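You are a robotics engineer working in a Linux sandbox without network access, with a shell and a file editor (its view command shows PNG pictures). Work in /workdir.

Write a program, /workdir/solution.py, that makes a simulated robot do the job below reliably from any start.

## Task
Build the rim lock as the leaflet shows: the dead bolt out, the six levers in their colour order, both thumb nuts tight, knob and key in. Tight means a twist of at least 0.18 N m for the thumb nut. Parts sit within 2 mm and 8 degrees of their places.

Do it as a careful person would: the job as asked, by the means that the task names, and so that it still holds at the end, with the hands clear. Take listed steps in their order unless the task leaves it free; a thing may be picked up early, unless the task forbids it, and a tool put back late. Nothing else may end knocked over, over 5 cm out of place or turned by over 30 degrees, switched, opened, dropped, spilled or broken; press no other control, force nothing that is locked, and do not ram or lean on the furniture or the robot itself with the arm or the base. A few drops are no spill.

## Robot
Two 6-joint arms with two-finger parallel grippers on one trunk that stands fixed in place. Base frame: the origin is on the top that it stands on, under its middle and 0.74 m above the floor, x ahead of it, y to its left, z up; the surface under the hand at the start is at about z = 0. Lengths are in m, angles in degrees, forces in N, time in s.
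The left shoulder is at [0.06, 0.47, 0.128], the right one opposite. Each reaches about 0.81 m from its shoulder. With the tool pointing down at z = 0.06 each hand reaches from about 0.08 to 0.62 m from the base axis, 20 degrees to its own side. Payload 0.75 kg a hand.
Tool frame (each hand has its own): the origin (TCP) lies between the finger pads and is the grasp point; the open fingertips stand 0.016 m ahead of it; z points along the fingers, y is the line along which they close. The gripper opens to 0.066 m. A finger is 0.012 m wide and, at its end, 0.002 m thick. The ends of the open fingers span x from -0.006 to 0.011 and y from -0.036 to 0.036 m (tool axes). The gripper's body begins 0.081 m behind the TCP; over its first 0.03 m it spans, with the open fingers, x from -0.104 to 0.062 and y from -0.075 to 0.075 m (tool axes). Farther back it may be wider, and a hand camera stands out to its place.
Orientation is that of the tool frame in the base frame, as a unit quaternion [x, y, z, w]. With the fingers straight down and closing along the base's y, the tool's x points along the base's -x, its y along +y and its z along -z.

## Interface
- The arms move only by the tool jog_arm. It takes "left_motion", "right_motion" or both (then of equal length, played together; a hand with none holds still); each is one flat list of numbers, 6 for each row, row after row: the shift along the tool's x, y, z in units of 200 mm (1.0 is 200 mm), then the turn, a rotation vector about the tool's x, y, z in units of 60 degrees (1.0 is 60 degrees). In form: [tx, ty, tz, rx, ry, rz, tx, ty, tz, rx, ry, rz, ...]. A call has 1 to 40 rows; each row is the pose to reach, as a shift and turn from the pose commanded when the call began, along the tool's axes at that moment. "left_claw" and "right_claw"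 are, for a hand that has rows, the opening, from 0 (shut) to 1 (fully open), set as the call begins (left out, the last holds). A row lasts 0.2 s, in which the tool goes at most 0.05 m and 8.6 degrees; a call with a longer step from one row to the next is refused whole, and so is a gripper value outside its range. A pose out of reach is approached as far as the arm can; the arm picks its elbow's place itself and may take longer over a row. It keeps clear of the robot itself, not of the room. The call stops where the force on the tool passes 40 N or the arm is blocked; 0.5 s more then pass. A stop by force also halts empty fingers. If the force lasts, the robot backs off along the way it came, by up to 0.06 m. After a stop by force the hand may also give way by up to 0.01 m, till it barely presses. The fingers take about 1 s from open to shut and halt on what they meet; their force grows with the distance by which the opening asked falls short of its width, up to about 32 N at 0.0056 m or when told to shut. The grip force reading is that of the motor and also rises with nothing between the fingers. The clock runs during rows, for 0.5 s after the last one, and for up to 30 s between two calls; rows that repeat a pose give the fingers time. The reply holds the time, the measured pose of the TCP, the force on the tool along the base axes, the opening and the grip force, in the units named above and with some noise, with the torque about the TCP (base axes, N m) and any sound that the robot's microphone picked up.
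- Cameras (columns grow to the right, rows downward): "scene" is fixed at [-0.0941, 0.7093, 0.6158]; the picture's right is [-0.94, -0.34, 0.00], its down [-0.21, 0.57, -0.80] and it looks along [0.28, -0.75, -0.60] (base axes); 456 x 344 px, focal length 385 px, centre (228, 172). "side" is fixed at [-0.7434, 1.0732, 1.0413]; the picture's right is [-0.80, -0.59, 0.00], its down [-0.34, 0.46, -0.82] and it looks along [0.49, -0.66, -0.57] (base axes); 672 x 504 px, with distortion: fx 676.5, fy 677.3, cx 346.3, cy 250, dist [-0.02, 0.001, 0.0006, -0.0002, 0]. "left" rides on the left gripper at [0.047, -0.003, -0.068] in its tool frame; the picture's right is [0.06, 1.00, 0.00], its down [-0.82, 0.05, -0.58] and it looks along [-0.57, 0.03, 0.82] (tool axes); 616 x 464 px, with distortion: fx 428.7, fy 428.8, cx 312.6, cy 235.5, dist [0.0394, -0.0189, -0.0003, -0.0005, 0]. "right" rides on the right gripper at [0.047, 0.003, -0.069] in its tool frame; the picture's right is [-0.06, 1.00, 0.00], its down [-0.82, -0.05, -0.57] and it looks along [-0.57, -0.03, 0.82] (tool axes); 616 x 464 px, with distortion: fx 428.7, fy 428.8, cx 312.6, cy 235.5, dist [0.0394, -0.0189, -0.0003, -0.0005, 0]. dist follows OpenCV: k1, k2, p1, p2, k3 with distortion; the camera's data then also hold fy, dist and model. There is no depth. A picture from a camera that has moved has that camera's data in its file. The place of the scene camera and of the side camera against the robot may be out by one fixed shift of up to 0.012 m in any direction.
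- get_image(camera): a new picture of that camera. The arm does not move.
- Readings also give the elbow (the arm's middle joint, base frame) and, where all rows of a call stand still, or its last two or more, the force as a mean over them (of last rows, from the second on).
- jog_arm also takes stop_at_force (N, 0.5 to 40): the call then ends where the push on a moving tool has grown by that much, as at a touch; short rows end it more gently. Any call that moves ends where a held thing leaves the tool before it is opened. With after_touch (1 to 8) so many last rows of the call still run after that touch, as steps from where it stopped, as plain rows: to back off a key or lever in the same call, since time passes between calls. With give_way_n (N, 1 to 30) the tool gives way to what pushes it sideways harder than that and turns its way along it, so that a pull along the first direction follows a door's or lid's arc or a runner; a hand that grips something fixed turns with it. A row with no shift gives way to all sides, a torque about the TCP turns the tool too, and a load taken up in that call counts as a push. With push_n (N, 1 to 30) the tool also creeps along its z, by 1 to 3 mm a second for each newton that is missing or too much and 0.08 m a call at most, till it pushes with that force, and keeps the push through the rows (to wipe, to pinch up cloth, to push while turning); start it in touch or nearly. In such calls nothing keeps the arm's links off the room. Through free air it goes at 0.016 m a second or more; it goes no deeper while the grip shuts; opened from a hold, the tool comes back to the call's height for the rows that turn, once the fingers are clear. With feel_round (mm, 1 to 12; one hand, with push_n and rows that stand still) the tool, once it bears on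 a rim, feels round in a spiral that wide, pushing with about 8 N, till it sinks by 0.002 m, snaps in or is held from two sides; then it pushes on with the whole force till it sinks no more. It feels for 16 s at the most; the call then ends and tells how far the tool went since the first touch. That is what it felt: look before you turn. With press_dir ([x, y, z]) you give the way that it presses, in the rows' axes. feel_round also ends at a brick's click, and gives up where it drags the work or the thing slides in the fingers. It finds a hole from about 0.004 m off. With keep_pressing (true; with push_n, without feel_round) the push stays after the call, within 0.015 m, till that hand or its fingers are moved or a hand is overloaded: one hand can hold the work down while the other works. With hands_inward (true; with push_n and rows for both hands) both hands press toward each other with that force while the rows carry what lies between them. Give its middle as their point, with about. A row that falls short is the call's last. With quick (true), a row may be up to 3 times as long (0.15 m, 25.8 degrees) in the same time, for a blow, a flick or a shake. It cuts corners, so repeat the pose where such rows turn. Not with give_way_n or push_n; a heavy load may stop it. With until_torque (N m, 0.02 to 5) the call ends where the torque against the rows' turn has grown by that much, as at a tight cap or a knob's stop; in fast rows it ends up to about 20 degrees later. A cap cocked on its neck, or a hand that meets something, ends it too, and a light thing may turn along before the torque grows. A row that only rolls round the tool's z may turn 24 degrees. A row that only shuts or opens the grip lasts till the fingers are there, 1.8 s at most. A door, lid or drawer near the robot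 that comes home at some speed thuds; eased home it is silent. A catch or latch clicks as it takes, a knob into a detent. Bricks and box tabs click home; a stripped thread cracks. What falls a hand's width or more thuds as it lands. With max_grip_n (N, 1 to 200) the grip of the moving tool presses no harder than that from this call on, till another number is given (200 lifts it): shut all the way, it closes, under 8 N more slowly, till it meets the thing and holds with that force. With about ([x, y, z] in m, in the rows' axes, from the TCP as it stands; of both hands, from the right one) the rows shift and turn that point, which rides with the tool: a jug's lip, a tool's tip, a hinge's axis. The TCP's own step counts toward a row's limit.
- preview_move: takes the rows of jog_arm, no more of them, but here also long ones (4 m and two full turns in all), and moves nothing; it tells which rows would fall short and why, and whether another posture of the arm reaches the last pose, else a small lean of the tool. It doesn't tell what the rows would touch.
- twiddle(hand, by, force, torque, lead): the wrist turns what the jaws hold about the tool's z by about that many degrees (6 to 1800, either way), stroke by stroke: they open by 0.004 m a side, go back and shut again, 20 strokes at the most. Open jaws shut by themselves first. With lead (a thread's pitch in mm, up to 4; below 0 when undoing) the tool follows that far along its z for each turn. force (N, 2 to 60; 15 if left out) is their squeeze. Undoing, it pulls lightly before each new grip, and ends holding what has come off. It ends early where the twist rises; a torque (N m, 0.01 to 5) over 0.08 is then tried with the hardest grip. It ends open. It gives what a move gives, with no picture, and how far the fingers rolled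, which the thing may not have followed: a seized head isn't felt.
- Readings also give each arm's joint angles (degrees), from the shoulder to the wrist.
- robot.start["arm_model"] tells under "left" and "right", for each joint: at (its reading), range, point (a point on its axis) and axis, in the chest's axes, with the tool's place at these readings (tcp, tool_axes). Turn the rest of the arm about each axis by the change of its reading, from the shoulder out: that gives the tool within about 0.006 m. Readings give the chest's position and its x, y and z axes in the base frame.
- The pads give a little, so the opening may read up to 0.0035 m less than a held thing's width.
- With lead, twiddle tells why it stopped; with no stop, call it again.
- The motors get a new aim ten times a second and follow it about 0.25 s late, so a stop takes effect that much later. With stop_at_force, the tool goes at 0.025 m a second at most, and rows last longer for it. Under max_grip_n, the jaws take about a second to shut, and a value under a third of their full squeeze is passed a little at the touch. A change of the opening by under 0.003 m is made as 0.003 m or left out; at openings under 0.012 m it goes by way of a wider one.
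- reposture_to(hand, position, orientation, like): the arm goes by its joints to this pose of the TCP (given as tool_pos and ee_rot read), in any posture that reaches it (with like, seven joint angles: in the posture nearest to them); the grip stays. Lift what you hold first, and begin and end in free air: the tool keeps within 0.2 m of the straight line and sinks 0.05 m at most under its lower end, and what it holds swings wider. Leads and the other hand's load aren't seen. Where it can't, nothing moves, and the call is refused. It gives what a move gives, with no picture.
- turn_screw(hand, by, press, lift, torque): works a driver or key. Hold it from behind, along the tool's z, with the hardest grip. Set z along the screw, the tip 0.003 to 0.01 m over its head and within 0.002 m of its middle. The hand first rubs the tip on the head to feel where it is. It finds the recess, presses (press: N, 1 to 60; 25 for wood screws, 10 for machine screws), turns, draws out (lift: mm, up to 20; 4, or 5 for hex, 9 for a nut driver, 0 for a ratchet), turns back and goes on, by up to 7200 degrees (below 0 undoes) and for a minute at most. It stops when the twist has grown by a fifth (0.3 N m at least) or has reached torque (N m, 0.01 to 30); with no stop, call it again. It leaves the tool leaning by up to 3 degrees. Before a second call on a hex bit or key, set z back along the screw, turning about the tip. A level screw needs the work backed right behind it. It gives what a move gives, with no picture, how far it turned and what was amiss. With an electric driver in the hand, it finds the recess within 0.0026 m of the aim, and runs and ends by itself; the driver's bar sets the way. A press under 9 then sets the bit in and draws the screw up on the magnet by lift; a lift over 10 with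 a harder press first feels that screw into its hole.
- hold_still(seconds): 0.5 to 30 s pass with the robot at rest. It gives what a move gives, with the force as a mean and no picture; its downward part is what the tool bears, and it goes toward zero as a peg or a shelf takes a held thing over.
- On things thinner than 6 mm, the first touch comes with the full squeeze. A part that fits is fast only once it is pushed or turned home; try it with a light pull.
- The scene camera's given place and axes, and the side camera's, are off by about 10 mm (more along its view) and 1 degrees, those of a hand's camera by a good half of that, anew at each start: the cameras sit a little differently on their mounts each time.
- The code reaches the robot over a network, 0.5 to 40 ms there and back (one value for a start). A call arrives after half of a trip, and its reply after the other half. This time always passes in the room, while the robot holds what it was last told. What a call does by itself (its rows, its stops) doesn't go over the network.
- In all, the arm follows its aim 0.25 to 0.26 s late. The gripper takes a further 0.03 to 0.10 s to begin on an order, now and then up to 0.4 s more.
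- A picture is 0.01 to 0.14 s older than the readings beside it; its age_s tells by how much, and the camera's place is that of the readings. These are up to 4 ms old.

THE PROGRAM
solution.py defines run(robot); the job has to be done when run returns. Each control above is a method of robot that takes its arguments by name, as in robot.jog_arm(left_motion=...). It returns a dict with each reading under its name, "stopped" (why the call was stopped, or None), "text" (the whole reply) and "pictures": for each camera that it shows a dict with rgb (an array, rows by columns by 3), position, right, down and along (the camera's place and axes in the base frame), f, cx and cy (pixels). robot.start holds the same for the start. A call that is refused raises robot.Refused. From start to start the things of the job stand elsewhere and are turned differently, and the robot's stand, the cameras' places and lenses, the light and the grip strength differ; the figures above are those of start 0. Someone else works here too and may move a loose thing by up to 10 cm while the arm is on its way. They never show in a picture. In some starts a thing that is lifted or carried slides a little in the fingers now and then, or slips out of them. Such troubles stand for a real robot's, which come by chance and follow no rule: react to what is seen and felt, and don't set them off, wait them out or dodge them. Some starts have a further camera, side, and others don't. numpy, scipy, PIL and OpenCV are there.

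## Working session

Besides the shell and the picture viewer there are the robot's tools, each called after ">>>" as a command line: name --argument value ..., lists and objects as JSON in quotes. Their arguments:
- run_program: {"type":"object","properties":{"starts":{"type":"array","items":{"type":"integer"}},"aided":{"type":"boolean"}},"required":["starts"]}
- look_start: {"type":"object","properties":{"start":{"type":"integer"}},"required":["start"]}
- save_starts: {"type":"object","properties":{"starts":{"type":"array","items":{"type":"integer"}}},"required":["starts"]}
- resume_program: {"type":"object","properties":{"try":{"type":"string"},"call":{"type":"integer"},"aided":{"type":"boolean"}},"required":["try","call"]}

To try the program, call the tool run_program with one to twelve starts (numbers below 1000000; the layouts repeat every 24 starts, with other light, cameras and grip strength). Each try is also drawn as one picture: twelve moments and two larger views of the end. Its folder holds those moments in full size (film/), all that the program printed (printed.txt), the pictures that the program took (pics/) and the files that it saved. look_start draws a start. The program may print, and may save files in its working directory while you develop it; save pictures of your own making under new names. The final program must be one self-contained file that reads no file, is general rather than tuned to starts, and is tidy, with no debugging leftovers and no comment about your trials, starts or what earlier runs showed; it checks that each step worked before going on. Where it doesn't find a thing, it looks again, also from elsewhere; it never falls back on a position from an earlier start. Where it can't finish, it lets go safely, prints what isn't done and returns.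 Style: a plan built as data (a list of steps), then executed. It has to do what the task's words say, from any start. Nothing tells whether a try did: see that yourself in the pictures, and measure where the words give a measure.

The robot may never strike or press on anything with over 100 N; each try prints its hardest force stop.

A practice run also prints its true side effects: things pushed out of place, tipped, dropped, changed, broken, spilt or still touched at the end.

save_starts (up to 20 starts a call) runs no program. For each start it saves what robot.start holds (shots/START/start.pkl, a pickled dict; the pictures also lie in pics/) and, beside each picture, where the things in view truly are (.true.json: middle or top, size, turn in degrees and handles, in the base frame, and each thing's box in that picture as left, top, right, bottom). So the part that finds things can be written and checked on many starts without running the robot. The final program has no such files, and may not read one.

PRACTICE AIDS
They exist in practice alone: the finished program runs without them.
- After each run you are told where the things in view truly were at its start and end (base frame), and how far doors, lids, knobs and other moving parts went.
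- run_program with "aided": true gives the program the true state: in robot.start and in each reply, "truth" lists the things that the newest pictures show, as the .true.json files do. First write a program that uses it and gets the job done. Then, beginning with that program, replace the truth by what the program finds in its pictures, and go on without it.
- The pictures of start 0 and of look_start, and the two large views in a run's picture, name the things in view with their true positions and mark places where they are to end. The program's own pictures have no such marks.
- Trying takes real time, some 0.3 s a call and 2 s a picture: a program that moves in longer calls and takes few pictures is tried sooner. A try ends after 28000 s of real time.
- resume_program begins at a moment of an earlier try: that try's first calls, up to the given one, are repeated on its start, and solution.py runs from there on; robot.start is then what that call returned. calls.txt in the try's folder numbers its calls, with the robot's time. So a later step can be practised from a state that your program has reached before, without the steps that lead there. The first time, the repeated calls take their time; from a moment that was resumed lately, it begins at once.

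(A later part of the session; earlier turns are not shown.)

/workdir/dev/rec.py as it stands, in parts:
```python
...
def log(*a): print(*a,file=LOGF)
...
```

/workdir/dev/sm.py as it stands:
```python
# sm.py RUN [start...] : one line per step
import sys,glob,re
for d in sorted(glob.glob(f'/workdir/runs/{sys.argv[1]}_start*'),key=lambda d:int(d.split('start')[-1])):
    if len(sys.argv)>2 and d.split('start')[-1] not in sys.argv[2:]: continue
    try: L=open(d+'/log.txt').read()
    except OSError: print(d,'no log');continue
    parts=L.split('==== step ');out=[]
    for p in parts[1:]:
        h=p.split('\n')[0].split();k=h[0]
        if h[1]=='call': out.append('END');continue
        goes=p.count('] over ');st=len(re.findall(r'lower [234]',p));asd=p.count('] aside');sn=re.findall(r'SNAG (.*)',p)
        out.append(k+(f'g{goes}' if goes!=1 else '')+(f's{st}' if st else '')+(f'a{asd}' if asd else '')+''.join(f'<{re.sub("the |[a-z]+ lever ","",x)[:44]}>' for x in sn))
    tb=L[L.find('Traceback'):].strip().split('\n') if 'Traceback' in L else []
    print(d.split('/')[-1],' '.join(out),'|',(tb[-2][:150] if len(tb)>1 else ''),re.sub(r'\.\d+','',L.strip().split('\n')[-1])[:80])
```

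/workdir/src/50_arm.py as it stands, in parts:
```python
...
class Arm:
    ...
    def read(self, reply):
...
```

```bash
cd /workdir && cat src/85_builder* src/90_plan* src/95_run* dev/rec.py dev/x_run.py dev/data.py
```

```text
# ---------------------------------------------------------------- building the lock

THREAD_START = 5.0  # how high a nut stands when it meets the thread
RUNNING_TWIST, TIGHT_TWIST = 0.15, 0.30  # N m beyond the wrist's friction


class Builder(Handler):
    """Carries out the steps of the plan."""

    def base(self, step):
        return self.bench.case if step.on == "case" else self.bench.named(step.on)[0]

    def seats(self, step, part):
        return [(0, self.base(step).place @ step.seat @ twin) for twin in part.kind.twins]

    def fetch(self, step, part):
        """Takes a part with a grip that can also fit it; if there is none, first puts it down better."""
        for _ in range(4):
            if not part.sure:
                self.bench.find(part)
            planner, grips = Planner(self.rig, self.bench, part), part.kind.grips
            direct = [grip for grip in grips if step.allows(grip)]
            move = planner.plan(direct, lambda arm, grip: self.seats(step, part), step.drop)
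            note("move", move and (move.arm.side, round(move.cost, 1), move.take.opening, move.leave.opening, move.leave.drop, round(180 - lean(move.take.place @ move.grip.place)), round(180 - lean(move.leave.place @ move.grip.place))))
            if move and move.cost < 9:
                self.take(part, move)
                return move.arm
            move = planner.plan(grips, planner.resting_places, 5)
            note("aside", move and (move.arm.side, round(move.cost, 1), move.take.opening, move.leave.opening, move.leave.drop, round(180 - lean(move.take.place @ move.grip.place)), round(180 - lean(move.leave.place @ move.grip.place))))
            if move is None:
                part.sure = False
                break
            self.take(part, move)
            self.set_down(move.arm)
        raise Snag(f"there is no way to take the {part.name}")

    def plan_leave(self, step, arm):
        """How the part, as it sits in the hand, can be left on its seat; else it is put down to be taken anew."""
        part, grip = arm.held, self.held_grip(arm)
        leave = Planner(self.rig, self.bench, part).leave(arm, grip, self.seats(step, part), step.drop + 2.5)
        if leave is None or not step.allows(grip, 5):
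            self.set_down(arm)
            raise Snag(f"the {part.name} sat badly in the fingers")
        return leave

    def peek(self, arm):
        """Looks at the case past a part that hides it, from a little aside."""
        home, (shape, things), room = arm.hand, self.landmark(), self.rig.room(arm)
        blockers, options = [(arm.held.shape, inv(arm.camera) @ arm.in_hand, 1.5)], []
        view = self.rig.picture(arm)
        for spin in spins(45):
            hand = at(*apply(spin, (30, 0, 12))) @ home
            if posture_cost(arm, hand) is not None and room.gap(hand_bulk(round(arm.width)), hand) > 8:
                place = inv(hand @ arm.camera) @ self.bench.case.place
                options.append((len(view.visible(shape, place, blockers + view.blockers([]))[0]), hand))
        if options:
            arm.glide(max(options, key=lambda option: option[0])[1])
            self.set_by_case(self.rig.picture(arm))
            arm.glide(home)

    def insert(self, step, arm):
        """Brings the part in the hand down onto its seat; returns how to leave it there."""
        part, base = arm.held, self.base(step)
        leave = self.plan_leave(step, arm)
        self.rig.travel(arm, raised(leave.place, step.entry + 10) @ inv(arm.in_hand))
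        for _ in range(6):
            self.check_hold(arm)
            view = self.rig.picture(arm)
            self.look_in_hand(view)
            if not self.set_by_case(view):
                self.peek(arm)
            elif base is not self.bench.case:
                self.look_at_part(view, base, spread(.4, .2, .05, .05, .05, .2))
            leave = self.plan_leave(step, arm)
            over = raised(leave.place, step.entry + 10) @ inv(arm.in_hand)
            if np.linalg.norm(to_step(inv(arm.hand) @ over)[3:]) > 5:
                self.rig.travel(arm, over)
                continue
            goal = at(*apply(base.place @ step.seat, step.lead)) @ rz(heading(self.bench.case.place))
            tip = arm.in_hand @ inv(leave.place) @ goal
            arm.settle(raised(goal, step.entry + 3.5), tip, (0.9, 0.9, 2, 2, 2, 1.5 * step.play[2]), goes=5)
            note("over", arm.miss(goal, tip), leave.drop, leave.opening)
            end = THREAD_START if step.screwed else leave.drop
            if self.lower(arm, goal, tip, step.entry, end, step.play, step.enough):
                return leave
            arm.glide(raised(goal, step.entry + 10) @ inv(tip))
        self.set_down(arm)
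        raise Snag(f"the {part.name} does not go in")

    def grip_nut(self, arm, nut):
        """Turns the open hand back, centres its axis on the nut and shuts it; returns how far it may turn."""
        room, load = self.rig.room(arm, nut), hand_bulk(round(arm.width))
        angles = [a for a in range(-165, 166, 15) if room.gap(load, arm.fix @ arm.chain(np.r_[arm.q[:5], a])[-1]) < 1]
        first = max([a + 15 for a in angles if a < arm.q[5]], default=-165)
        last = min([a - 15 for a in angles if a > arm.q[5]], default=165)
        arm.roll(first, 23)
        if not self.look_at_part(self.rig.picture(arm), nut, spread(.5, .5, .5, .1, .1, .1)):
            raise Snag("the nut does not show between the fingers")
        axis = inv(from_step(arm.offsets[9:])) @ at(0, 0, FINGER_TIP)
        goal = pose(rz(heading(arm.hand)) @ rx(180), apply(nut.place, (0, 0, 4.5)))
        arm.settle(goal, axis, (1.1, 1.1, 1.3, 2, 2, 20), goes=4)
        note("centred", arm.miss(goal, axis), to_step(inv(self.bench.case.place) @ nut.place)[:3])
        arm.work_fingers(0)
        if arm.width < 22:
            raise Snag("the fingers did not close on the nut")
        return last

    def screw(self, arm, nut):
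        """Runs a nut down its stud in strokes of the wrist and tightens it; the fingers end open."""
        arm.roll(min(arm.aim[5] + 90, 165), 12)
        friction, opening = [], 34
        self.let_go(arm, opening, arm.hand @ arm.in_hand)
        nut.cov = spread(.5, .5, .5, .5, .5, .5)
        for stroke in range(14):
            last = self.grip_nut(arm, nut)
            arm.roll(arm.aim[5] + 3, 1.5)
            friction.append(arm.twist)
            free = arm.roll(last, 14 if stroke < 4 else 7, until_torque=RUNNING_TWIST)
            note("stroke", stroke, free, friction[-1], arm.twist, arm.width, arm.q[5], arm.force)
            if not free and self.tighten(arm, last, min(np.median(friction), 0.12)):
                arm.work_fingers(opening)
                return
            arm.work_fingers(opening)
            nut.place = raised(nut.place, -0.7)
        raise Snag("the nut does not come tight")

    def tighten(self, arm, last, friction):
        """Turns on a little at a time until the wrist bears the twist that is wanted; tells whether it does."""
        for _ in range(40):
            if arm.aim[5] > last + 5 or arm.width < 22:
                break
            arm.roll(arm.aim[5] + (1.0 if arm.twist - friction > 0.08 else 3.0), 3.1)
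            note("  tighten", arm.q[5], arm.aim[5] - arm.q[5], arm.twist, arm.width)
            if arm.twist - friction > TIGHT_TWIST:
                return True
        return False

    def seated(self, step, part, view):
        """Whether a view shows the part on its seat."""
        self.set_by_case(view)
        seat = self.base(step).place @ step.seat
        part.place, part.cov = seat, spread(1, 1, 0.7, 2, 2, 2)
        if not self.look_at_part(view, part, 0):
            return False
        middle = part.shape.hull.mean(axis=0)
        miss = to_step(at(*-middle) @ inv(seat) @ part.place @ at(*middle))
        note("seated", miss, self.bench.likeness([view], part.kind, part.place))
        part.place = at(*(part.place - seat)[:2, 3], 0) @ seat @ rz(miss[5] * (len(part.kind.twins) == 1))
        return np.linalg.norm(miss[:2]) < 2.2 and abs(miss[2]) < 2.2 and np.linalg.norm(miss[3:5]) < 5

    def fit(self, step, part):
        arm = self.fetch(step, part)
        leave = self.insert(step, arm)
        if step.screwed:
            self.screw(arm, part)
        else:
            self.let_go(arm, leave.opening, leave.place)
        self.back_off(arm)
        if not self.seated(step, part, self.rig.picture(arm)):
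            point = apply(self.base(step).place @ step.seat, part.kind.patch).mean(axis=0)
            view = self.rig.look(point, 140 + part.kind.size / 2)
            if not (view and self.seated(step, part, view)):
                raise Snag(f"the {part.name} does not sit right")
        part.fitted = True

    def recover(self, arm):
        """Gets a hand clear after a snag, with nothing in it."""
        if arm.held and arm.width < arm.hold_width - min(3, arm.hold_width / 2):
            arm.held.place, arm.held = at(*(arm.hand @ arm.in_hand)[:2, 3], 0), None
        arm.take_aim()
        if not arm.held and arm.width > 1 and arm.gripping:
            arm.work_fingers(arm.width + 7)
        if arm.hand[2, 3] < 100:
            arm.glide(raised(arm.hand, 35))
        if arm.held:
            self.set_down(arm)

    def carry_out(self, step):
        for _ in range(6):
            loose = [part for part in self.bench.parts if part.name == step.name and not part.fitted]
            part = min(loose, key=lambda part: part.place is None)
            try:
                for arm in self.rig.arms if self.snagged else ():
                    self.recover(arm)
                self.snagged = False
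                return self.fit(step, part)
            except Snag as snag:
                print(f"{step.name}: {snag}")
                note("SNAG", snag)
                self.snagged, part.sure = True, False
        raise Lost(f"the {step.name} could not be fitted")

    def withdraw(self):
        """Leaves both hands empty and clear of the work, as far as they can be."""
        for arm, _ in itertools.product(self.rig.arms, range(2)):
            try:
                if self.snagged:
                    self.recover(arm)
                self.rig.park(arm)
            except (Snag, Lost) as trouble:
                print(f"The {arm.side} hand could not withdraw: {trouble}")
                self.snagged = True


# ---------------------------------------------------------------- the plan

class Step:
    """A part goes down onto its seat, which is given in the axes of the thing that it sits on."""

    def __init__(self, name, on, seat, entry, lead=(0, 0, 0), play=(0.5, 0.5, 1.5), drop=3, enough=2.5,
                 pitches=(-90, 90), screwed=False):
        self.name, self.on, self.seat, self.entry = name, on, seat, entry
        self.lead, self.play, self.drop, self.enough = lead, play, drop, enough
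        self.pitches, self.screwed = pitches, screwed

    def allows(self, grip, slack=1):
        return self.pitches[0] - slack < grip.pitch < self.pitches[1] + slack


LEVER_ORDER = "red", "white", "blue", "black", "green", "purple"
PLAN = [
    Step("dead bolt", "case", at(15.87, -6, FLOOR), 22.45, lead=(44, 0, 0), play=(0.6, 0.4, 0.7)),
    *[Step(colour + " lever", "dead bolt", at(STUMP - 47.9, 0, 3 + 2.5 * k), 19.45 - 2.5 * k, lead=(47.9, 0, 0), play=(0.4, 0.8, 0.8))
      for k, colour in enumerate(LEVER_ORDER)],
    Step("key bush", "case", at(*KEY_PIN, FLOOR), 18.4, play=(0.5, 0.5, 5), drop=9),
    Step("packing washer", "case", at(*PIVOT, FLOOR + 18), 4.5, play=(0.8, 0.8, 5)),
    Step("latch", "case", at(30.4, 28, FLOOR), 22.45, lead=(30, 0, 0), play=(0.6, 0.4, 0.7), drop=10),
    Step("latch spring", "case", at(-31.3, 28, -10.4), 5.7, play=(0.6, 0.5, 2)),
    Step("follower", "case", at(*FOLLOWER_HOLE, FLOOR), 16.8, play=(0.4, 0.4, 2)),
    Step("cover", "case", at(0, 0, 0), 12, lead=(0, -33, 0), play=(0.5, 0.5, 0.4)),
    *[Step("thumb nut", "case", at(*stud, COVER_THICKNESS), 9.5, play=(0.5, 0.5, 5), enough=1.8, pitches=(0, 0), screwed=True)
      for stud in STUDS],
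    Step("key", "cover", at(*KEY_PIN, -14), 16.5, play=(0.4, 0.4, 1)),
    Step("knob", "follower", at(0, 0, 3.2), 34.3, play=(0.4, 0.4, 3), pitches=(20, 60)),
]


def run(robot):
    rig = Rig(robot)
    bench = Bench(rig, [step.name for step in PLAN])
    builder, left = Builder(rig, bench), list(PLAN)
    try:
        bench.survey()
        while left:
            builder.carry_out(left[0])
            left.pop(0)
        print("The lock is built.")
    except (Snag, Lost) as trouble:
        print(f"Stopped: {trouble}. Not done: {', '.join(step.name for step in left)}.")
        builder.snagged = True
    builder.withdraw()
# ---- dev recorder
import pickle,time
LOGF=open('log.txt','w',buffering=1)
np.set_printoptions(precision=2,suppress=True,linewidth=220)
def log(*a): print(*a,file=LOGF)
SHOTS=[];T0=time.time()
def _picture(self,arm):
    r=self.robot.get_image(camera=arm.side);shot=r['pictures'][arm.side];v=View(shot,arm);v.number=len(SHOTS)
    SHOTS.append(dict(shot,side=arm.side,q=arm.q.copy(),width=arm.width,truth=r.get('truth'),other=self.other(arm).q.copy(),Y=arm.camera,fix=arm.fix,offsets=arm.offsets.copy()))
    return v
Rig.picture=_picture
def dump(rig,**more):
    pickle.dump(dict(pics=SHOTS,arms={a.side:dict(offsets=a.offsets,camera=a.camera,camera_cov=a.camera_cov) for a in rig.arms},**more),open('pics.pkl','wb'))
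import os,traceback
TN={'latch':'latch bolt'};SKIP=();CALLS=[0];PLAIN=set();TEXTS=open("texts.txt","w",buffering=1)
class Counted:
    def __init__(s,r): s._r=r;s.start=r.start;s.Refused=r.Refused;s.last=r.start
    def __getattr__(s,n):
        f=getattr(s._r,n)
        def g(**k):
            CALLS[0]+=1;r=f(**k);s.last=r
            t=' | '.join(l for l in r.get('text','').split('\n') if l.strip() and not l.startswith(('left_','right_','chest','time_s','left joints allow','right joints allow')))
            TEXTS.write(f'{CALLS[0]} {n} {r.get("text")}\n')
            if n!='get_image' and (t not in PLAIN or r.get('stopped')): log('   call',CALLS[0],n,r.get('stopped'),t[:400]);PLAIN.add(t)
            return r
        return g
def note(*w): log(f'[{CALLS[0]} p{len(SHOTS)-1}]',*[round(float(x),2) if isinstance(x,(float,np.floating)) else x for x in w])
def state(rig,bench):
    idx={t:i for i,t in enumerate(rig.things)}
    return dict(calls=CALLS[0],cruise=rig.cruise,things=[(t.place,getattr(t,'cov',None),getattr(t,'sure',None),getattr(t,'fitted',None)) for t in rig.things],
      arms=[{k:(idx.get(v) if k=='held' else v.copy() if isinstance(v,np.ndarray) else v) for k,v in a.__dict__.items() if k!='rig'} for a in rig.arms],
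      grey=[bench.grey.get(a) for a in rig.arms],sightings=[(rig.arms.index(a),q,idx[t],h,i) for a,q,t,h,i in bench.sightings])
def restore(rig,bench,S):
    bench.case.shape=case_shape();CALLS[0]=S['calls'];rig.cruise=S['cruise']
    for t,(p,c,home,f) in zip(rig.things,S['things']):
        t.place=p
        if f is not None: t.cov,t.sure,t.fitted=c,home,f
    for a,d,g in zip(rig.arms,S['arms'],S['grey']):
        a.__dict__.update(d);a.held=None if d['held'] is None else rig.things[d['held']];bench.grey[a]=g
    bench.sightings=[(rig.arms[a],q,rig.things[t],h,i) for a,q,t,h,i in S['sightings']]
def _picture(self,arm):
    r=self.robot.get_image(camera=arm.side);shot=r['pictures'][arm.side];v=View(shot,arm);v.number=len(SHOTS)
    SHOTS.append(dict(shot,rgb=None,side=arm.side,q=arm.q.copy(),width=arm.width,truth=r.get('truth'),Y=arm.camera,cam=v.camera,call=CALLS[0],held=arm.held and (arm.held.name,arm.in_hand),places=[(t.name,t.place) for t in self.things]))
    return v
Rig.picture=_picture
def run(robot):
    robot=Counted(robot);rig=Rig(robot);bench=Bench(rig,[s.name for s in PLAN]);b=Builder(rig,bench);first=0
    try:
        if RESUME:
            first=RESUME[1];restore(rig,bench,pickle.load(open(f'/workdir/runs/{RESUME[0]}/state{first}.pkl','rb')))
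        else:
            bench.survey()
            for t in rig.things[1:]: log(t.name,None if t.place is None else to_step(t.place))
        for k,step in list(enumerate(PLAN))[first:LAST]:
            if k in SKIP: continue
            pickle.dump(state(rig,bench),open(f'state{k}.pkl','wb'))
            log(f'==== step {k} {step.name} call {CALLS[0]} cpu {time.process_time():.0f} real {time.time()-T0:.0f}')
            b.carry_out(step)
            for t in robot.last.get('truth') or []:
                if TN.get(step.name,step.name.replace(' lever','-marked lever')) in t['name']: log('  truth',t['name'],t['centre'],t['yaw'],t['tilt'])
        k=min(LAST,len(PLAN));pickle.dump(state(rig,bench),open(f'state{k}.pkl','wb'));log('==== step',k,'call',CALLS[0])
    except Exception:
        log(traceback.format_exc());b.snagged=True
    finally:
        dump(rig);b.withdraw();log('cpu',time.process_time(),'real',time.time()-T0)
exec(open('/workdir/dev/lib.py').read())
_D={}
def run11(s):
    if s not in _D: _D[s]=pickle.load(open(f'/workdir/runs/011_start{s}/pics.pkl','rb'))
    return _D[s]
def raw(p,gain=None):
    im=p['rgb'][:,:,::-1].astype(float)
    if gain is None: gain=min(3,235/np.percentile(im,99))
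    return np.clip(im*gain,0,255).astype(np.uint8)
def crop(p,c,half,scale=3,gain=None):
    pic=Picture(p);u=pic.project(apply(inv(p['cam']),np.array(c,float)))
    h=half*pic.focal[0]/np.linalg.norm(p['cam'][:3,3]-c)
    s=scale
    M=np.array([[s/(2*h),0,-(u[0]-h)*s/(2*h)],[0,s/(2*h),-(u[1]-h)*s/(2*h)]])
    im=cv2.warpAffine(p['rgb'][:,:,::-1].copy(),M,(s,s),flags=cv2.INTER_CUBIC).astype(float)
    if gain is None: gain=min(3,235/np.percentile(im,99))
    return np.clip(im*gain,0,255).astype(np.uint8)
def truth(s):
    T={}
    for p in run11(s)['pics']:
        for t in p['truth'] or []:
            L=T.setdefault(t['name'],[]);c=np.array(t['centre'])*1000
            if all(np.linalg.norm(c-o['c'])>8 for o in L): L.append(dict(t,c=c))
    return T
def aimed(p,T):
    L=T[p['tag']];cam=p['cam']
    return min(L,key=lambda t:np.linalg.norm(t['c']-cam[:3,3]))
def views_of(s,idx,place,shape,extra=(),reach=24,cov=spread(3,3,3,1.5,1.5,1.5)):
    V=[]
    for i in idx:
        p=run11(s)['pics'][i];pic=Picture(p);bl=[(fingers_bulk(p['width']),inv(p['Y']),1.5)]+[(sh,inv(p['cam'])@M,m) for sh,M,m in extra]
        M=inv(p['cam'])@place
        c=[pic.fit(shape,m,cov,bl,reach=8) for _,m in pic.slide(shape,M,reach,bl,3)]
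        if not c: continue
        f=max(c,key=lambda f:f.score);V.append([pic,f.place,bl,p])
    return V
def show(V,sh,name='tmp/a.png',cols=4,w=450,h=330):
    cv2.imwrite(name,fitmont([overlay(v[0],[(sh,v[1])],4,'auto',blockers=v[2]) for v in V],cols,w,h))
def worlds(V,ref):
    for v in V: print(to_step(inv(ref)@v[3]['cam']@v[1]).round(1))
def learn_world(make,par,sets,fixed=(),widths=(5,4,3,2,1.4,1,1,.8,.8),sig=3.,level=.3,reach=24,extra=()):
    """sets: (start, indices, world place); one pose per set, small corrections per view"""
    par=dict(par);p0=dict(par);names=[k for k in par if k not in fixed];n=len(names)
    W=[M.copy() for _,_,M in sets];V=[]
    for k,(s,idx,M) in enumerate(sets):
        for v in views_of(s,idx,M,make(par),reach=reach,extra=extra,cov=spread(2,2,2,1,1,1)):
            V.append(v+[k,v[3]['cam']])
    cs=np.array([.4,.4,.4,.15,.15,.15])
    for width in widths:
        sh=make(par);alt=[make({**par,k:par[k]+.01}) for k in names]
        N=n+6*len(W)+6*len(V);H=np.zeros((N,N));g=np.zeros(N);sc=[]
        H[:n,:n]=np.eye(n)/sig**2;g[:n]=[(p0[k]-par[k])/sig**2 for k in names]
        for k,M in enumerate(W):
            w=np.array([20,20,20,level,level,10.])**-2 if lean(sets[k][2])%180<1 or lean(sets[k][2])>179 else np.array([20,20,20,10,10,10.])**-2
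            a=n+6*k;H[a:a+6,a:a+6]+=np.diag(w);g[a:a+6]-=w*to_step(inv(sets[k][2])@M)
        for j,v in enumerate(V):
            pic,M,bl,p,k,cam=v
            i,a=pic.visible(sh,M,bl);b0=n+6*len(W)+6*j
            e=to_step(inv(W[k])@cam@M);A=np.zeros((6,N));A[:,b0:b0+6]=np.eye(6);A[:,n+6*k:n+6*k+6]=-np.eye(6)
            C=carry(inv(M));I=np.linalg.inv(C@np.diag(cs**2)@C.T);H+=A.T@I@A;g-=A.T@I@e
            if len(i)<8: sc.append(0);continue
            X,px,nr=pic.outline(sh,M,i,a);off,sure=pic.edges_near(px,nr,2.5*width+1)
            Wt=sure/(1+(off/width)**2)**2;b=Wt.argmax(1);r=np.arange(len(i));w=Wt[r,b]/(0.25+0.03*np.bincount(i)[i]);o=off[r,b]
            sc.append(np.mean(sure[r,b]*np.exp(-.5*(o/.9)**2)))
            J=np.zeros((len(i),N));J[:,b0:b0+6]=pic.rates(M,X,nr)
            for c,s in enumerate(alt): J[:,c]=np.sum((pic.project(apply(M,s.points(i,a)))-px)*nr,1)/.01
            H+=J.T@(J*w[:,None]);g+=J.T@(w*o)
        d=np.linalg.solve(H,g)
        for k,x in zip(names,d): par[k]+=x
        for k in range(len(W)): W[k]=W[k]@from_step(d[n+6*k:n+6*k+6])
        for j,v in enumerate(V): v[1]=v[1]@from_step(d[n+6*len(W)+6*j:][:6])
    sd=np.sqrt(np.diag(np.linalg.inv(H)))
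    print(' '.join(f'{k}={par[k]:.2f}'+(f'(±{s:.1f})' if s>.15 else '') for k,s in zip(names,sd)));print('scores',np.round(sc,2))
    for M,(s,_,M0) in zip(W,sets): print(' set',s,(M[:3,3]-M0[:3,3]).round(1),to_step(inv(M0)@M)[3:].round(1))
    return par,V,W
class FakeRobot:
    class Refused(Exception): pass
    def __init__(s,start=0): s.start=pickle.load(open(f'/workdir/shots/{start}/start.pkl','rb'))
def load(run,s):
    """a rig and its views as recorded"""
    D=pickle.load(open(glob.glob(f'/workdir/runs/{run:03d}_start{s}/pics.pkl')[0],'rb'));rig=Rig(FakeRobot());views=[]
    for a in rig.arms: a.__dict__.update(D['arms'][a.side])
    for k,p in enumerate(D['pics']):
        a=rig.arms[p['side']=='right'];a.q,a.width=p['q'],p['width'];v=View(p,a);v.number=k;v.shot=p;views.append(v)
    return rig,views,D
def truth_of(D):
    T={}
    for p in D['pics']:
        for t in p['truth'] or []:
            L=T.setdefault(t['name'],[]);c=np.array(t['centre'])*1000
            if all(np.linalg.norm(c-o['c'])>8 for o in L): L.append(dict(t,c=c))
    return T
NAMES=['dead bolt']+[c+' lever' for c in LEVER_TINTS]+['key bush','packing washer','latch','latch spring','follower','cover','thumb nut','thumb nut','key','knob']
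TRUE={'thumb nut':'thumb nut','key bush':'key bush','follower':'knob follower','knob':'door knob'}
def bench13(s):
    rig,V,D=load(13,s);n=[v.arm.side for v in V].index('right');S=V[:9]+V[n:n+9];B=Bench(rig,NAMES);P=pickle.load(open(f'/workdir/tmp/bench{s}.pkl','rb'))
    for i,t in enumerate(rig.things): t.place=P['things'][i]
    for a,o,g in zip(rig.arms,P['off'],P['grey']): a.offsets=o;B.grey[a]=g
    return B,S,V,D

class load:
    """pictures of a run: load('022_start0')[k]"""
    def __init__(s,name):
        s.dir=sorted(glob.glob(f'/workdir/runs/{name}*'),key=len)[0];s.D=pickle.load(open(s.dir+'/pics.pkl','rb'));s.pics=s.D['pics']
        s.files=sorted([f for f in glob.glob(s.dir+'/pics/*.png')],key=lambda f:int(os.path.basename(f).split('_')[0]))
        s.files=[f for f in s.files if not os.path.basename(f).startswith('000_')]
    def __getitem__(s,k):
        p=s.pics[k]
        if p['rgb'] is None:
            for f in s.files:
                if f.endswith(p['side']+'.png') and np.allclose(json.load(open(f[:-3]+'json'))['position'],p['position'],atol=2e-5) and abs(json.load(open(f[:-3]+'json')).get('age_s',0)-p['age_s'])<1e-6:
                    p['rgb']=cv2.imread(f)[:,:,::-1].copy();break
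        return p
class FakeRobot:
    Refused=Exception
    def __init__(s): s.start=pickle.load(open('/workdir/shots/0/start.pkl','rb'))
def world(run,k):
    """rig, bench and builder as they were before step k"""
    exec(open('/workdir/dev/x_run.py').read().split('def state')[1].join(['def state','']).split('def _picture')[0],globals());globals()['CALLS']=[0]
    rig=Rig(FakeRobot());bench=Bench(rig,[s.name for s in PLAN]);restore(rig,bench,pickle.load(open(f'/workdir/runs/{run}/state{k}.pkl','rb')))
    for t in rig.things:
        if t.place is not None: t.place=from_step(to_step(t.place))
    return rig,bench,Builder(rig,bench)
class OldView(View):
    def __init__(s,p,rig):
        Picture.__init__(s,p);s.arm=rig.arms[p['side']=='right'];s.q=p['q'];s.width=round(p['width'],1);s.fix=np.eye(4);s._cam=p['cam']
    @property
    def camera(s): return s.fix@s._cam
```

```bash
cd /workdir && nproc && python3 dev/sm.py 022 && for s in 0 1; do grep -n -A32 "==== step 11" runs/022_start$s/log.txt | grep -v "call " | cut -c1-150 | head -24; done; grep -h "truth latch" runs/02[12]*/log.txt
```

```text
2
022_start0 0s1 1 2 3 4 5 6 7 8 9s3 10g2s6 11s1 12 13<thumb nut does not sit right> |  cpu 91 real 2083
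022_start1 0s1 1 2 3 4 5 6 7 8 9s3 10 11g2s4 12 13s3a1<nut does not show between fingers><there is no way to take thumb nut> |  cpu 86 real 1275
022_start4 0s1 1 2 3 4 5 6 7g0a6<there is no way to take key bush><there is no way to take key bush><there is no way to take key bush><there is no way to take key bush><there is no way to take key bush><there is no way to take key bush> |  cpu 53 real 575
022_start6 0s1 1 2 3 4 5 6 7 8 9<latch sat badly in fingers> 10 11g0s6a6<there is no way to take follower><there is no way to take follower><there is no way to take follower><there is no way to take follower><there is no way to take follower><there is no way to take follower> |  cpu 95 real 818
022_start13 0 1 2<slipped> |  cpu 55 real 414
022_start16 0 1 2 3 4 5 6 7 8 9g0<arm was stopped: stopped in row 8 (left hand> |  cpu 147 real 858
245-[404 p79] inspect follower 1 False False
246-[407 p80] inspect follower 2 0.71 [ 132.86 -354.72    2.53    0.21   -0.35  155.06]
247-[407 p80] move ('right', np.float64(2.4), 30.5, 20.5, 0, 20, 20)
248-[411 p81] follower 0.96 138 [ 0.11  0.02  0.75 -0.07 -0.05  0.63]
249-[414 p81] before grip [-0.31 -0.76  0.08  0.23 -1.06 -0.22]
250-[416 p81] after grip [-0.81 -0.95  0.36  0.28 -1.12 -0.39] 14.8
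251-[420 p82] in hand 0.77 0.77 0.77 110 [-0.08  0.06  0.08 -0.08  0.01  0.12]
252-[420 p82] case 0.64 361 [ 0.32 -0.22  0.03 -0.08 -0.11 -0.13]
253-[423 p82] over [  0.43  -0.02 -18.82   0.53  -0.14  -0.24] 1.5 22
254-[424 p82]   lower 0 [  0.03   0.43 -17.17   0.58  -0.06   0.11] [-0.9 -1.9  0.3]
255-[425 p82]   lower 0 [ -0.54  -0.2  -14.96   0.51   0.07   0.67] [ 0.  -1.5  0.8]
256-[426 p82]   lower 0 [ -0.96  -0.02 -12.94   0.58   0.32   0.5 ] [-0.4 -1.6  0.6]
257-[427 p82]   lower 0 [  0.2    0.32 -12.09   0.67   0.1    0.4 ] [-0.1 -0.1  0.7]
258-[428 p82]   lower 1 [-1.22  0.7  -9.14  0.74  0.62  0.57] [-0.2 -2.6  0.1]
259-[429 p82]   lower 0 [-0.7   0.5  -4.48  0.64 -0.    0.11] [0.8 2.9 0.4]
260-[430 p82]   lower 0 [ 0.35  0.53 -3.3   0.59 -0.14 -0.07] [-0.5 -1.8  1.4]
261-[431 p82]   lower 0 [-0.6  -0.02 -3.09  0.5   0.18  0.5 ] [-1.3 -3.7  1.6]
262-[435 p83] case 0.64 582 [-0.01  0.15 -0.11  0.03 -0.09 -0.08]
263-[435 p83] follower 0.86 139 [-2.26  0.37  0.9  -2.89  1.87  0.44]
264-[435 p83] seated [-2.11  0.61  0.92 -2.89  1.87  0.44] 1.0
265-  truth knob follower [0.212, -0.014, 0.022] -91.0 8
267-[435 p83] move ('left', np.float64(0.2), 42, 34, 0, 0, 0)
268-[440 p84] cover 0.78 408 [-0.01 -0.31 -0.49  0.42  0.13  0.06]
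269-[443 p84] before grip [ 0.36 -0.15  0.55 -0.1   0.55 -0.1 ]
225-[331 p64] inspect follower 1 False False
226-[334 p65] inspect follower 2 0.77 [ 181.17 -372.68    3.15   -0.46   -0.21  151.38]
227-[334 p65] move ('right', np.float64(1.1), 30.5, 22.5, 0, 0, 0)
228-[337 p66] follower 0.8 225 [-0.31  0.43  0.68 -0.17  0.06  0.01]
229-[342 p66] before grip [ 0.07 -0.13 -0.66  0.18 -0.52  0.23]
230-[344 p66] after grip [ 0.07 -0.14 -0.66  0.17 -0.52  0.17] 15.0
231-[348 p67] in hand 0.83 0.82 0.83 145 [ 0.2  -0.01 -0.18 -0.72  0.09  0.48]
232-[348 p67] case 0.58 460 [-0.69 -0.01  0.24  0.05  0.02  0.29]
233-[349 p67] over [  0.45  -0.42 -18.72   0.58   0.56   0.64] 0 22
234-[350 p67]   lower 0 [ -0.9    0.02 -15.84   0.68   0.59   0.13] [0.1 0.2 0.4]
235-[351 p67]   lower 0 [ -1.51   0.2  -13.46   0.6    0.56   0.08] [-0.2  2.   0.8]
236-[352 p67]   lower 0 [ -0.59  -0.24 -10.32   0.56   0.48   0.07] [-0.1 -0.5  1.5]
237-[353 p67]   lower 0 [-0.29  0.52 -6.04  0.59 -0.05  0.03] [0.1 3.1 6.1]
238-[354 p67]   lower 0 [ 0.21  0.33 -6.05  0.59 -0.03  0.03] [-3.8 -6.7  8.7]
239-[355 p67]   lower 1 [ 0.19  0.17 -5.98  0.63  0.11  0.04] [-1.8 -4.9  6. ]
240-[357 p67]   lower 2 [ 0.41 -1.11 -5.66  0.62  0.15  0.26] [-0.3 -0.6  5. ]
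241-[359 p67]   lower 3 [-0.14 -1.29 -5.66  0.69 -0.29 -0.03] [0.2 1.9 6.2]
242-[361 p67]   lower 4 [ 0.75 -2.22 -5.7   0.86 -0.46  0.46] [-0.2 -0.1  5.8]
243-[363 p68] in hand 0.87 0.87 0.87 147 [ 0.04  0.   -0.07 -0.04  1.46  0.74]
244-[363 p68] case 0.6 501 [-0.03 -0.02 -0.16  0.06 -0.07  0.06]
245-[367 p68] over [ -0.12  -0.14 -20.24  -0.88   0.28   0.01] 0 22
246-[368 p68]   lower 0 [ -0.13   0.16 -17.35  -0.73   0.46   0.04] [-0.5 -2.   0.8]
247-[369 p68]   lower 0 [  1.36  -0.24 -15.17  -0.81   0.25   0.03] [0.1 0.9 1.3]
248-[370 p68]   lower 0 [ -1.     0.42 -12.19  -0.71   0.55   0.05] [0.8 1.7 0.5]
  truth latch bolt [0.211, -0.037, 0.02] -89.0 0
  truth latch spring [0.212, 0.02, 0.023] 180.0 90
  truth latch bolt [0.21, -0.04, 0.02] -89.0 0
  truth latch spring [0.212, 0.021, 0.024] -2.0 90
  truth latch bolt [0.211, -0.039, 0.02] -91.0 0
  truth latch spring [0.211, 0.019, 0.024] 180.0 90
```

```bash
cd /workdir && grep -n -i "leaves\|left the\|slip" runs/0*/log.txt | cut -c1-260 | head -20; cat dev/sm.py dev/pv.py
```

```text
runs/020_start0/log.txt:71:   call 208 jog_arm stopped in row 3 (right hand): the held thing left the tool; the commanded pose is now the measured one stopped in row 3 (right hand): the held thing left the tool; the commanded pose is now the measured one
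runs/020_start0/log.txt:72:[209 p11] snag the arm was stopped: stopped in row 3 (right hand): the held thing left the tool; the commanded pose is now the measured one
runs/021_start0/log.txt:147:   call 309 jog_arm stopped in row 6 (right hand): the held thing left the tool; the commanded pose is now the measured one stopped in row 6 (right hand): the held thing left the tool; the commanded pose is now the measured one
runs/021_start0/log.txt:148:[310 p57] SNAG the arm was stopped: stopped in row 6 (right hand): the held thing left the tool; the commanded pose is now the measured one
runs/022_start13/log.txt:73:[129 p35] SNAG the white lever slipped
runs/022_start13/log.txt:74:   call 130 reposture_to stopped (left hand): the held thing left the tool; the commanded pose is now the measured one stopped (left hand): the held thing left the tool; the commanded pose is now the measured one
runs/022_start16/log.txt:193:   call 293 jog_arm stopped in row 8 (left hand): the held thing left the tool; the commanded pose is now the measured one stopped in row 8 (left hand): the held thing left the tool; the commanded pose is now the measured one
runs/022_start16/log.txt:194:[294 p61] SNAG the arm was stopped: stopped in row 8 (left hand): the held thing left the tool; the commanded pose is now the measured one
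# sm.py RUN [start...] : one line per step
import sys,glob,re
for d in sorted(glob.glob(f'/workdir/runs/{sys.argv[1]}_start*'),key=lambda d:int(d.split('start')[-1])):
    if len(sys.argv)>2 and d.split('start')[-1] not in sys.argv[2:]: continue
    try: L=open(d+'/log.txt').read()
    except OSError: print(d,'no log');continue
    parts=L.split('==== step ');out=[]
    for p in parts[1:]:
        h=p.split('\n')[0].split();k=h[0]
        if h[1]=='call': out.append('END');continue
        goes=p.count('] over ');st=len(re.findall(r'lower [234]',p));asd=p.count('] aside');sn=re.findall(r'SNAG (.*)',p)
        out.append(k+(f'g{goes}' if goes!=1 else '')+(f's{st}' if st else '')+(f'a{asd}' if asd else '')+''.join(f'<{re.sub("the |[a-z]+ lever ","",x)[:44]}>' for x in sn))
    tb=L[L.find('Traceback'):].strip().split('\n') if 'Traceback' in L else []
    print(d.split('/')[-1],' '.join(out),'|',(tb[-2][:150] if len(tb)>1 else ''),re.sub(r'\.\d+','',L.strip().split('\n')[-1])[:80])
# pv.py run idx... : pictures of a run with believed places overlaid (append r for raw)
exec(open('/workdir/dev/data.py').read())
K=kinds();D=load(sys.argv[1]);ims=[];lab=[]
for a in sys.argv[2:]:
    k=int(a.rstrip('rzo'));p=D[k];pic=Picture(p);items=[]
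    if 'o' in a:
        items=[(K[n].shape if n in K else case_shape(),inv(p['cam'])@M) for n,M in p['places'] if M is not None and (n in K or n=='case') and not(p['held'] and p['held'][0]==n) and np.linalg.norm((inv(p['cam'])@M)[:3,3])<250]
        if p['held']: items.append((K[p['held'][0]].shape,inv(p['Y'])@p['held'][1]))
    ims.append(overlay(pic,items,2,(130,40,490,312) if 'z' in a else None));lab.append(a)
n=len(ims);cols=1 if n==1 else 2 if n<=4 else 3;w=1500//cols if n>1 else 1100
cv2.imwrite('/workdir/tmp/a.png',fitmont(ims,cols,w,w*3//4,lab))
```

```bash
cd /workdir && cat dev/tx.py; sed -n 135,150p runs/021_start0/log.txt | cut -c1-170; sed -n 62,75p runs/022_start13/log.txt | cut -c1-170; sed -n 182,195p runs/022_start16/log.txt | cut -c1-170; python3 dev/tx.py 022_start16 284 294 left; head -c 600 runs/022_start16/calls.txt
```

```text
# tx.py RUN from to : brief readings of calls
import sys,glob,re
d=sorted(glob.glob(f'/workdir/runs/{sys.argv[1]}*'),key=len)[0];T=open(d+'/texts.txt').read()
for m in re.finditer(r'^(\d+) (\w+) (.*?)(?=^\d+ \w+ |\Z)',T,re.S|re.M):
    if int(sys.argv[2])<=int(m[1])<=int(sys.argv[3]):
        g=lambda k:(re.search(k+r': (.*)',m[3]) or [0,''])[1]
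        s=sys.argv[4]
        print(m[1],m[2],g('time_s'),g(s+'_tool_pos'),g(s+'_contact_force'),g(s+'_grip_width'),g(s+'_gripper_force'),' | '.join(l for l in m[3].split('\n') if l.strip() and not l.startswith(('left','right','chest','time_s')))[:150])
[292 p54] case 0.58 248 [ 1.49 -0.41  0.03  0.3  -0.41  0.6 ]
[292 p54] thumb nut 0.74 174 [-0.36 -0.18  0.12 -2.79  2.01 -0.84]
[292 p54] seated [-0.19  0.05  0.11 -2.79  2.01 -0.84] 0.92
  truth thumb nut [0.239, -0.138, 0.007] 15.0 0
  truth thumb nut [0.15, -0.056, 0.042] -150.0 0
==== step 14 thumb nut call 292 cpu 42 real 595
[295 p55] inspect thumb nut 1 False False
[298 p56] inspect thumb nut 2 0.88 [ 240.12 -134.4     0.49    0.49   -1.25   -1.72]
[298 p56] move ('right', np.float64(0.1), 38.9, 30.9, 0, 0, 0)
[302 p57] thumb nut 0.84 174 [-0.08 -0.31  1.12 -0.57  0.51  0.27]
[306 p57] before grip [ 0.19  0.65 -0.37  0.34  0.63 -0.02]
[308 p57] after grip [ 0.89  0.11 -0.33  0.46  0.82 -0.01] 24.1
   call 309 jog_arm stopped in row 6 (right hand): the held thing left the tool; the commanded pose is now the measured one stopped in row 6 (right hand): the held thing 
[310 p57] SNAG the arm was stopped: stopped in row 6 (right hand): the held thing left the tool; the commanded pose is now the measured one
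[315 p58] inspect thumb nut 1 False False
[318 p59] inspect thumb nut 2 0.83 [ 239.94 -134.55    0.46    0.08   -0.78   -1.75]
[115 p33] seated [-0.46 -0.43  0.16  0.16  0.11 -0.09] 0.5
  truth red-marked lever [0.179, 0.004, 0.015] -90.0 0
==== step 2 white lever call 115 cpu 31 real 216
[115 p33] move ('left', np.float64(0.2), 38, 30, 0, 0, 0)
[118 p34] white lever 0.77 140 [-1.05  0.28  0.46  0.11  0.24  0.18]
[121 p34] before grip [-0.21  0.07  0.27  0.03 -0.71 -0.03]
[123 p34] after grip [-0.98 -0.24  0.35  0.16 -0.91 -0.21] 22.9
[126 p35] in hand 0.86 0.86 0.86 121 [ 0.09 -0.01 -0.29  0.16  0.46  0.14]
[126 p35] case 0.65 344 [-0.03 -0.36 -0.24 -0.15  0.13  0.2 ]
[126 p35] dead bolt 0.68 126 [-0.01 -0.05  0.02  0.01 -0.01 -0.06]
[128 p35] over [  0.07  -0.34 -19.25  -0.29  -1.11   0.02] 0 30
[129 p35] SNAG the white lever slipped
   call 130 reposture_to stopped (left hand): the held thing left the tool; the commanded pose is now the measured one stopped (left hand): the held thing left the tool; 
[137 p36] inspect white lever 1 False False
[281 p59] case 0.65 519 [ 0.01 -0.11  0.09  0.07 -0.03  0.08]
[281 p59] packing washer 0.79 102 [-0.12 -0.44 -0.35 -0.52 -0.05  0.22]
[281 p59] seated [-0.12 -0.42 -0.35 -0.52 -0.05  0.22] 0.98
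  truth packing washer [0.123, -0.024, 0.03] 69.0 0
==== step 9 latch call 281 cpu 46 real 562
[281 p59] move ('left', np.float64(3.9), 40, 30, 9.5, 0, 0)
[284 p60] latch 0.79 494 [ 0.23  0.28  0.06 -0.34  0.04  0.08]
[288 p60] before grip [ 0.27  0.57 -0.46 -0.02  0.12 -0.  ]
[290 p60] after grip [-0.08  0.58 -0.57 -0.06 -0.   -0.  ] 25.4
[292 p61] in hand 0.66 0.66 0.66 526 [-0.22  0.24  0.93  0.36 -0.7   0.01]
[292 p61] set down [278.89  16.06   0.6   -0.68   0.7  134.99] 0.77 0 0.0
   call 293 jog_arm stopped in row 8 (left hand): the held thing left the tool; the commanded pose is now the measured one stopped in row 8 (left hand): the held thing le
[294 p61] SNAG the arm was stopped: stopped in row 8 (left hand): the held thing left the tool; the commanded pose is now the measured one
[299 p62] inspect latch 1 False False
284 get_image      taken
285 jog_arm 454.2 [0.1779, 0.2031, 0.0652] [1.1, -1.5, 0.9] 0.0402 0.1 
286 jog_arm 455.3 [0.1795, 0.2027, 0.0637] [0.3, 1.8, 1.2] 0.0402 0.1 
287 jog_arm 456.6 [0.1789, 0.2032, 0.0514] [-0.2, -0.8, 1.0] 0.0402 0.0 
288 jog_arm 457.7 [0.1785, 0.2024, 0.0491] [-0.7, 1.6, 0.1] 0.0402 0.0 
289 jog_arm 458.9 [0.1784, 0.2026, 0.0491] [-0.3, 0.2, -0.4] 0.0402 0.0 
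290 jog_arm 460.6 [0.1785, 0.2028, 0.0491] [0.0, 1.1, -0.7] 0.0254 33.0 
291 jog_arm 462.5 [0.1787, 0.2037, 0.0799] [0.1, 0.4, -4.6] 0.0254 32.6 
292 get_image      taken
293 jog_arm 465.9 [0.2595, 0.0437, 0.1117] [2.0, -3.2, 1.4] 0.0 24.2 stopped in row 8 (left hand): the held thing left the tool; the commanded pose is now the measured one
294 reposture_to 466.6 [0.2599, 0.0431, 0.1119] [-0.4, -0.7, 0.0] 0.0 24.6 
1 2.1 s reposture_to
2 4.0 s reposture_to
3 6.8 s jog_arm
4 10.5 s jog_arm
5 10.5 s get_image
6 14.3 s jog_arm
7 14.3 s get_image
8 18.9 s jog_arm
9 21.0 s jog_arm
10 21.0 s get_image
11 23.8 s jog_arm
12 23.8 s get_image
13 26.4 s jog_arm
14 26.4 s get_image
15 28.8 s jog_arm
16 28.8 s get_image
17 32.4 s jog_arm
18 32.4 s get_image
19 35.2 s jog_arm
20 35.2 s get_image
21 38.0 s jog_arm
22 38.0 s get_image
23 42.6 s jog_arm
24 45.1 s jog_arm
25 48.8 s jog_arm
26 48.8 s get_image
27 52.6 s jog_arm
28 52.6 s get_image
29 57.2 s jog_arm
30 59.4 s jog_arm
31 59.4 s get_image
32 62.1 s jog_arm
33
```

```bash
cd /workdir && python3 - <<'E'
import re,glob,collections,numpy as np
D=collections.defaultdict(list)
for f in sorted(glob.glob('runs/02[12]*/log.txt')):
    for p in open(f).read().split('==== step ')[1:]:
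        h=p.split('\n')[0].split(' call')[0]
        n=re.sub(r'^\d+ ','',h);n='lever' if 'lever' in n else n
        for m in re.finditer(r'seated \[(.*?)\] (\S+)',p): D[n].append([float(x) for x in m.group(1).split()])
np.set_printoptions(precision=1,suppress=True,linewidth=200)
for n,v in D.items():
    v=np.array(v);print(n,len(v),'mean',v.mean(0),'sd',v.std(0),'max',np.abs(v).max(0))
E
```

```text
follower 3 mean [-0.8  0.2  0.4 -1.   0.7 -0.3] sd [1.  0.3 0.4 1.3 0.9 0.6] max [2.1 0.6 0.9 2.9 1.9 0.9]
cover 4 mean [-0.3 -0.5  1.   1.   0.5  0.1] sd [0.8 0.3 1.2 0.8 0.6 0.2] max [1.6 0.8 2.4 2.  1.4 0.2]
thumb nut 2 mean [ 0.2 -0.   0.7 -0.6  0.4 -0.3] sd [0.4 0.1 0.6 2.2 1.6 0.5] max [0.5 0.1 1.2 2.8 2.  0.8]
key 1 mean [ 0.6 -0.7  0.2  0.6  0.   1. ] sd [0. 0. 0. 0. 0. 0.] max [0.6 0.7 0.2 0.6 0.  1. ]
knob 1 mean [ 0.1  0.1  2.   0.1 -0.4 -0. ] sd [0. 0. 0. 0. 0. 0.] max [0.1 0.1 2.  0.1 0.4 0. ]
dead bolt 6 mean [-0.2  0.   0.3 -0.  -0.  -0.1] sd [0.9 0.1 0.4 0.  0.  0.1] max [1.5 0.2 0.7 0.1 0.1 0.2]
lever 31 mean [ 0.2 -0.3  0.2  0.2  0.4  0.1] sd [0.7 0.3 0.2 0.3 0.2 0.6] max [1.6 1.3 0.5 0.8 0.9 1.7]
key bush 4 mean [ 0.2 -0.3  0.3 -1.4  0.3 -0.1] sd [0.2 0.1 0.2 1.6 0.5 0.1] max [0.4 0.5 0.5 4.2 1.1 0.2]
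packing washer 4 mean [-0.2 -0.1 -0.2  0.6 -0.2 -0.1] sd [0.1 0.2 0.1 0.9 0.1 0.3] max [0.3 0.4 0.3 2.  0.3 0.5]
latch 4 mean [-1.1 -0.5 -0.7  0.3  0.6  0.7] sd [0.9 0.7 0.8 0.5 0.6 0.8] max [2.4 1.2 1.5 0.8 1.2 1.9]
latch spring 3 mean [ 1.2  0.4 -0.2  0.   0.1  0.7] sd [0.6 0.1 0.1 0.  0.9 2.1] max [2.  0.5 0.4 0.  1.2 2.5]
```

```bash
cd /workdir && grep -n "purple lever 0\|latch spring 0\|cover 0\|packing washer 0" runs/022_start0/log.txt | cut -c1-60 | head; grep -h "seated" runs/02[12]*/log.txt | awk '{print $NF}' | sort -n | uniq -c | head -12; grep -n "inspect" runs/022_start0/log.txt | cut -c1-60|head -8
```

```text
141:[222 p46] purple lever 0.97 125 [-0.37 -0.04  0.13 -0.06
153:[241 p48] purple lever 0.83 138 [ 1.29 -0.08  0.01  0.22
178:[302 p68] packing washer 0.79 129 [ 0.23  0.15 -0.15  0.
188:[321 p70] packing washer 0.77 102 [-0.33  0.09 -0.13  0.
217:[358 p75] latch spring 0.58 99 [ 0.26  0.99 -0.32 -0.01 
241:[402 p78] latch spring 0.38 88 [ 0.53  0.36 -0.14  0.01 
268:[440 p84] cover 0.78 408 [-0.01 -0.31 -0.49  0.42  0.13 
282:[463 p88] cover 0.75 407 [0.19 0.25 1.49 2.   0.1  0.07]
285:[465 p89] cover 0.71 539 [ 0.32 -0.32 -0.8   1.62  1.38 
      1 0.48
     28 0.5
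      1 0.6
      1 0.65
      2 0.66
      1 0.78
      1 0.85
      2 0.87
      1 0.88
      1 0.9
      1 0.91
      3 0.92
157:[273 p63] inspect key bush 1 False False
158:[275 p64] inspect key bush 2 0.84 [ 265.09 -264.33   12.
245:[404 p79] inspect follower 1 False False
246:[407 p80] inspect follower 2 0.71 [ 132.86 -354.72    2.
289:[468 p90] inspect thumb nut 1 False False
290:[471 p91] inspect thumb nut 2 0.84 [ 240.08 -134.7     0
333:[564 p103] inspect thumb nut 1 False False
334:[567 p104] inspect thumb nut 2 None None
```

```bash
cd /workdir && python3 dev/pv.py 022_start0 46o 75o 84o 68o
```

```text
(no output)
```

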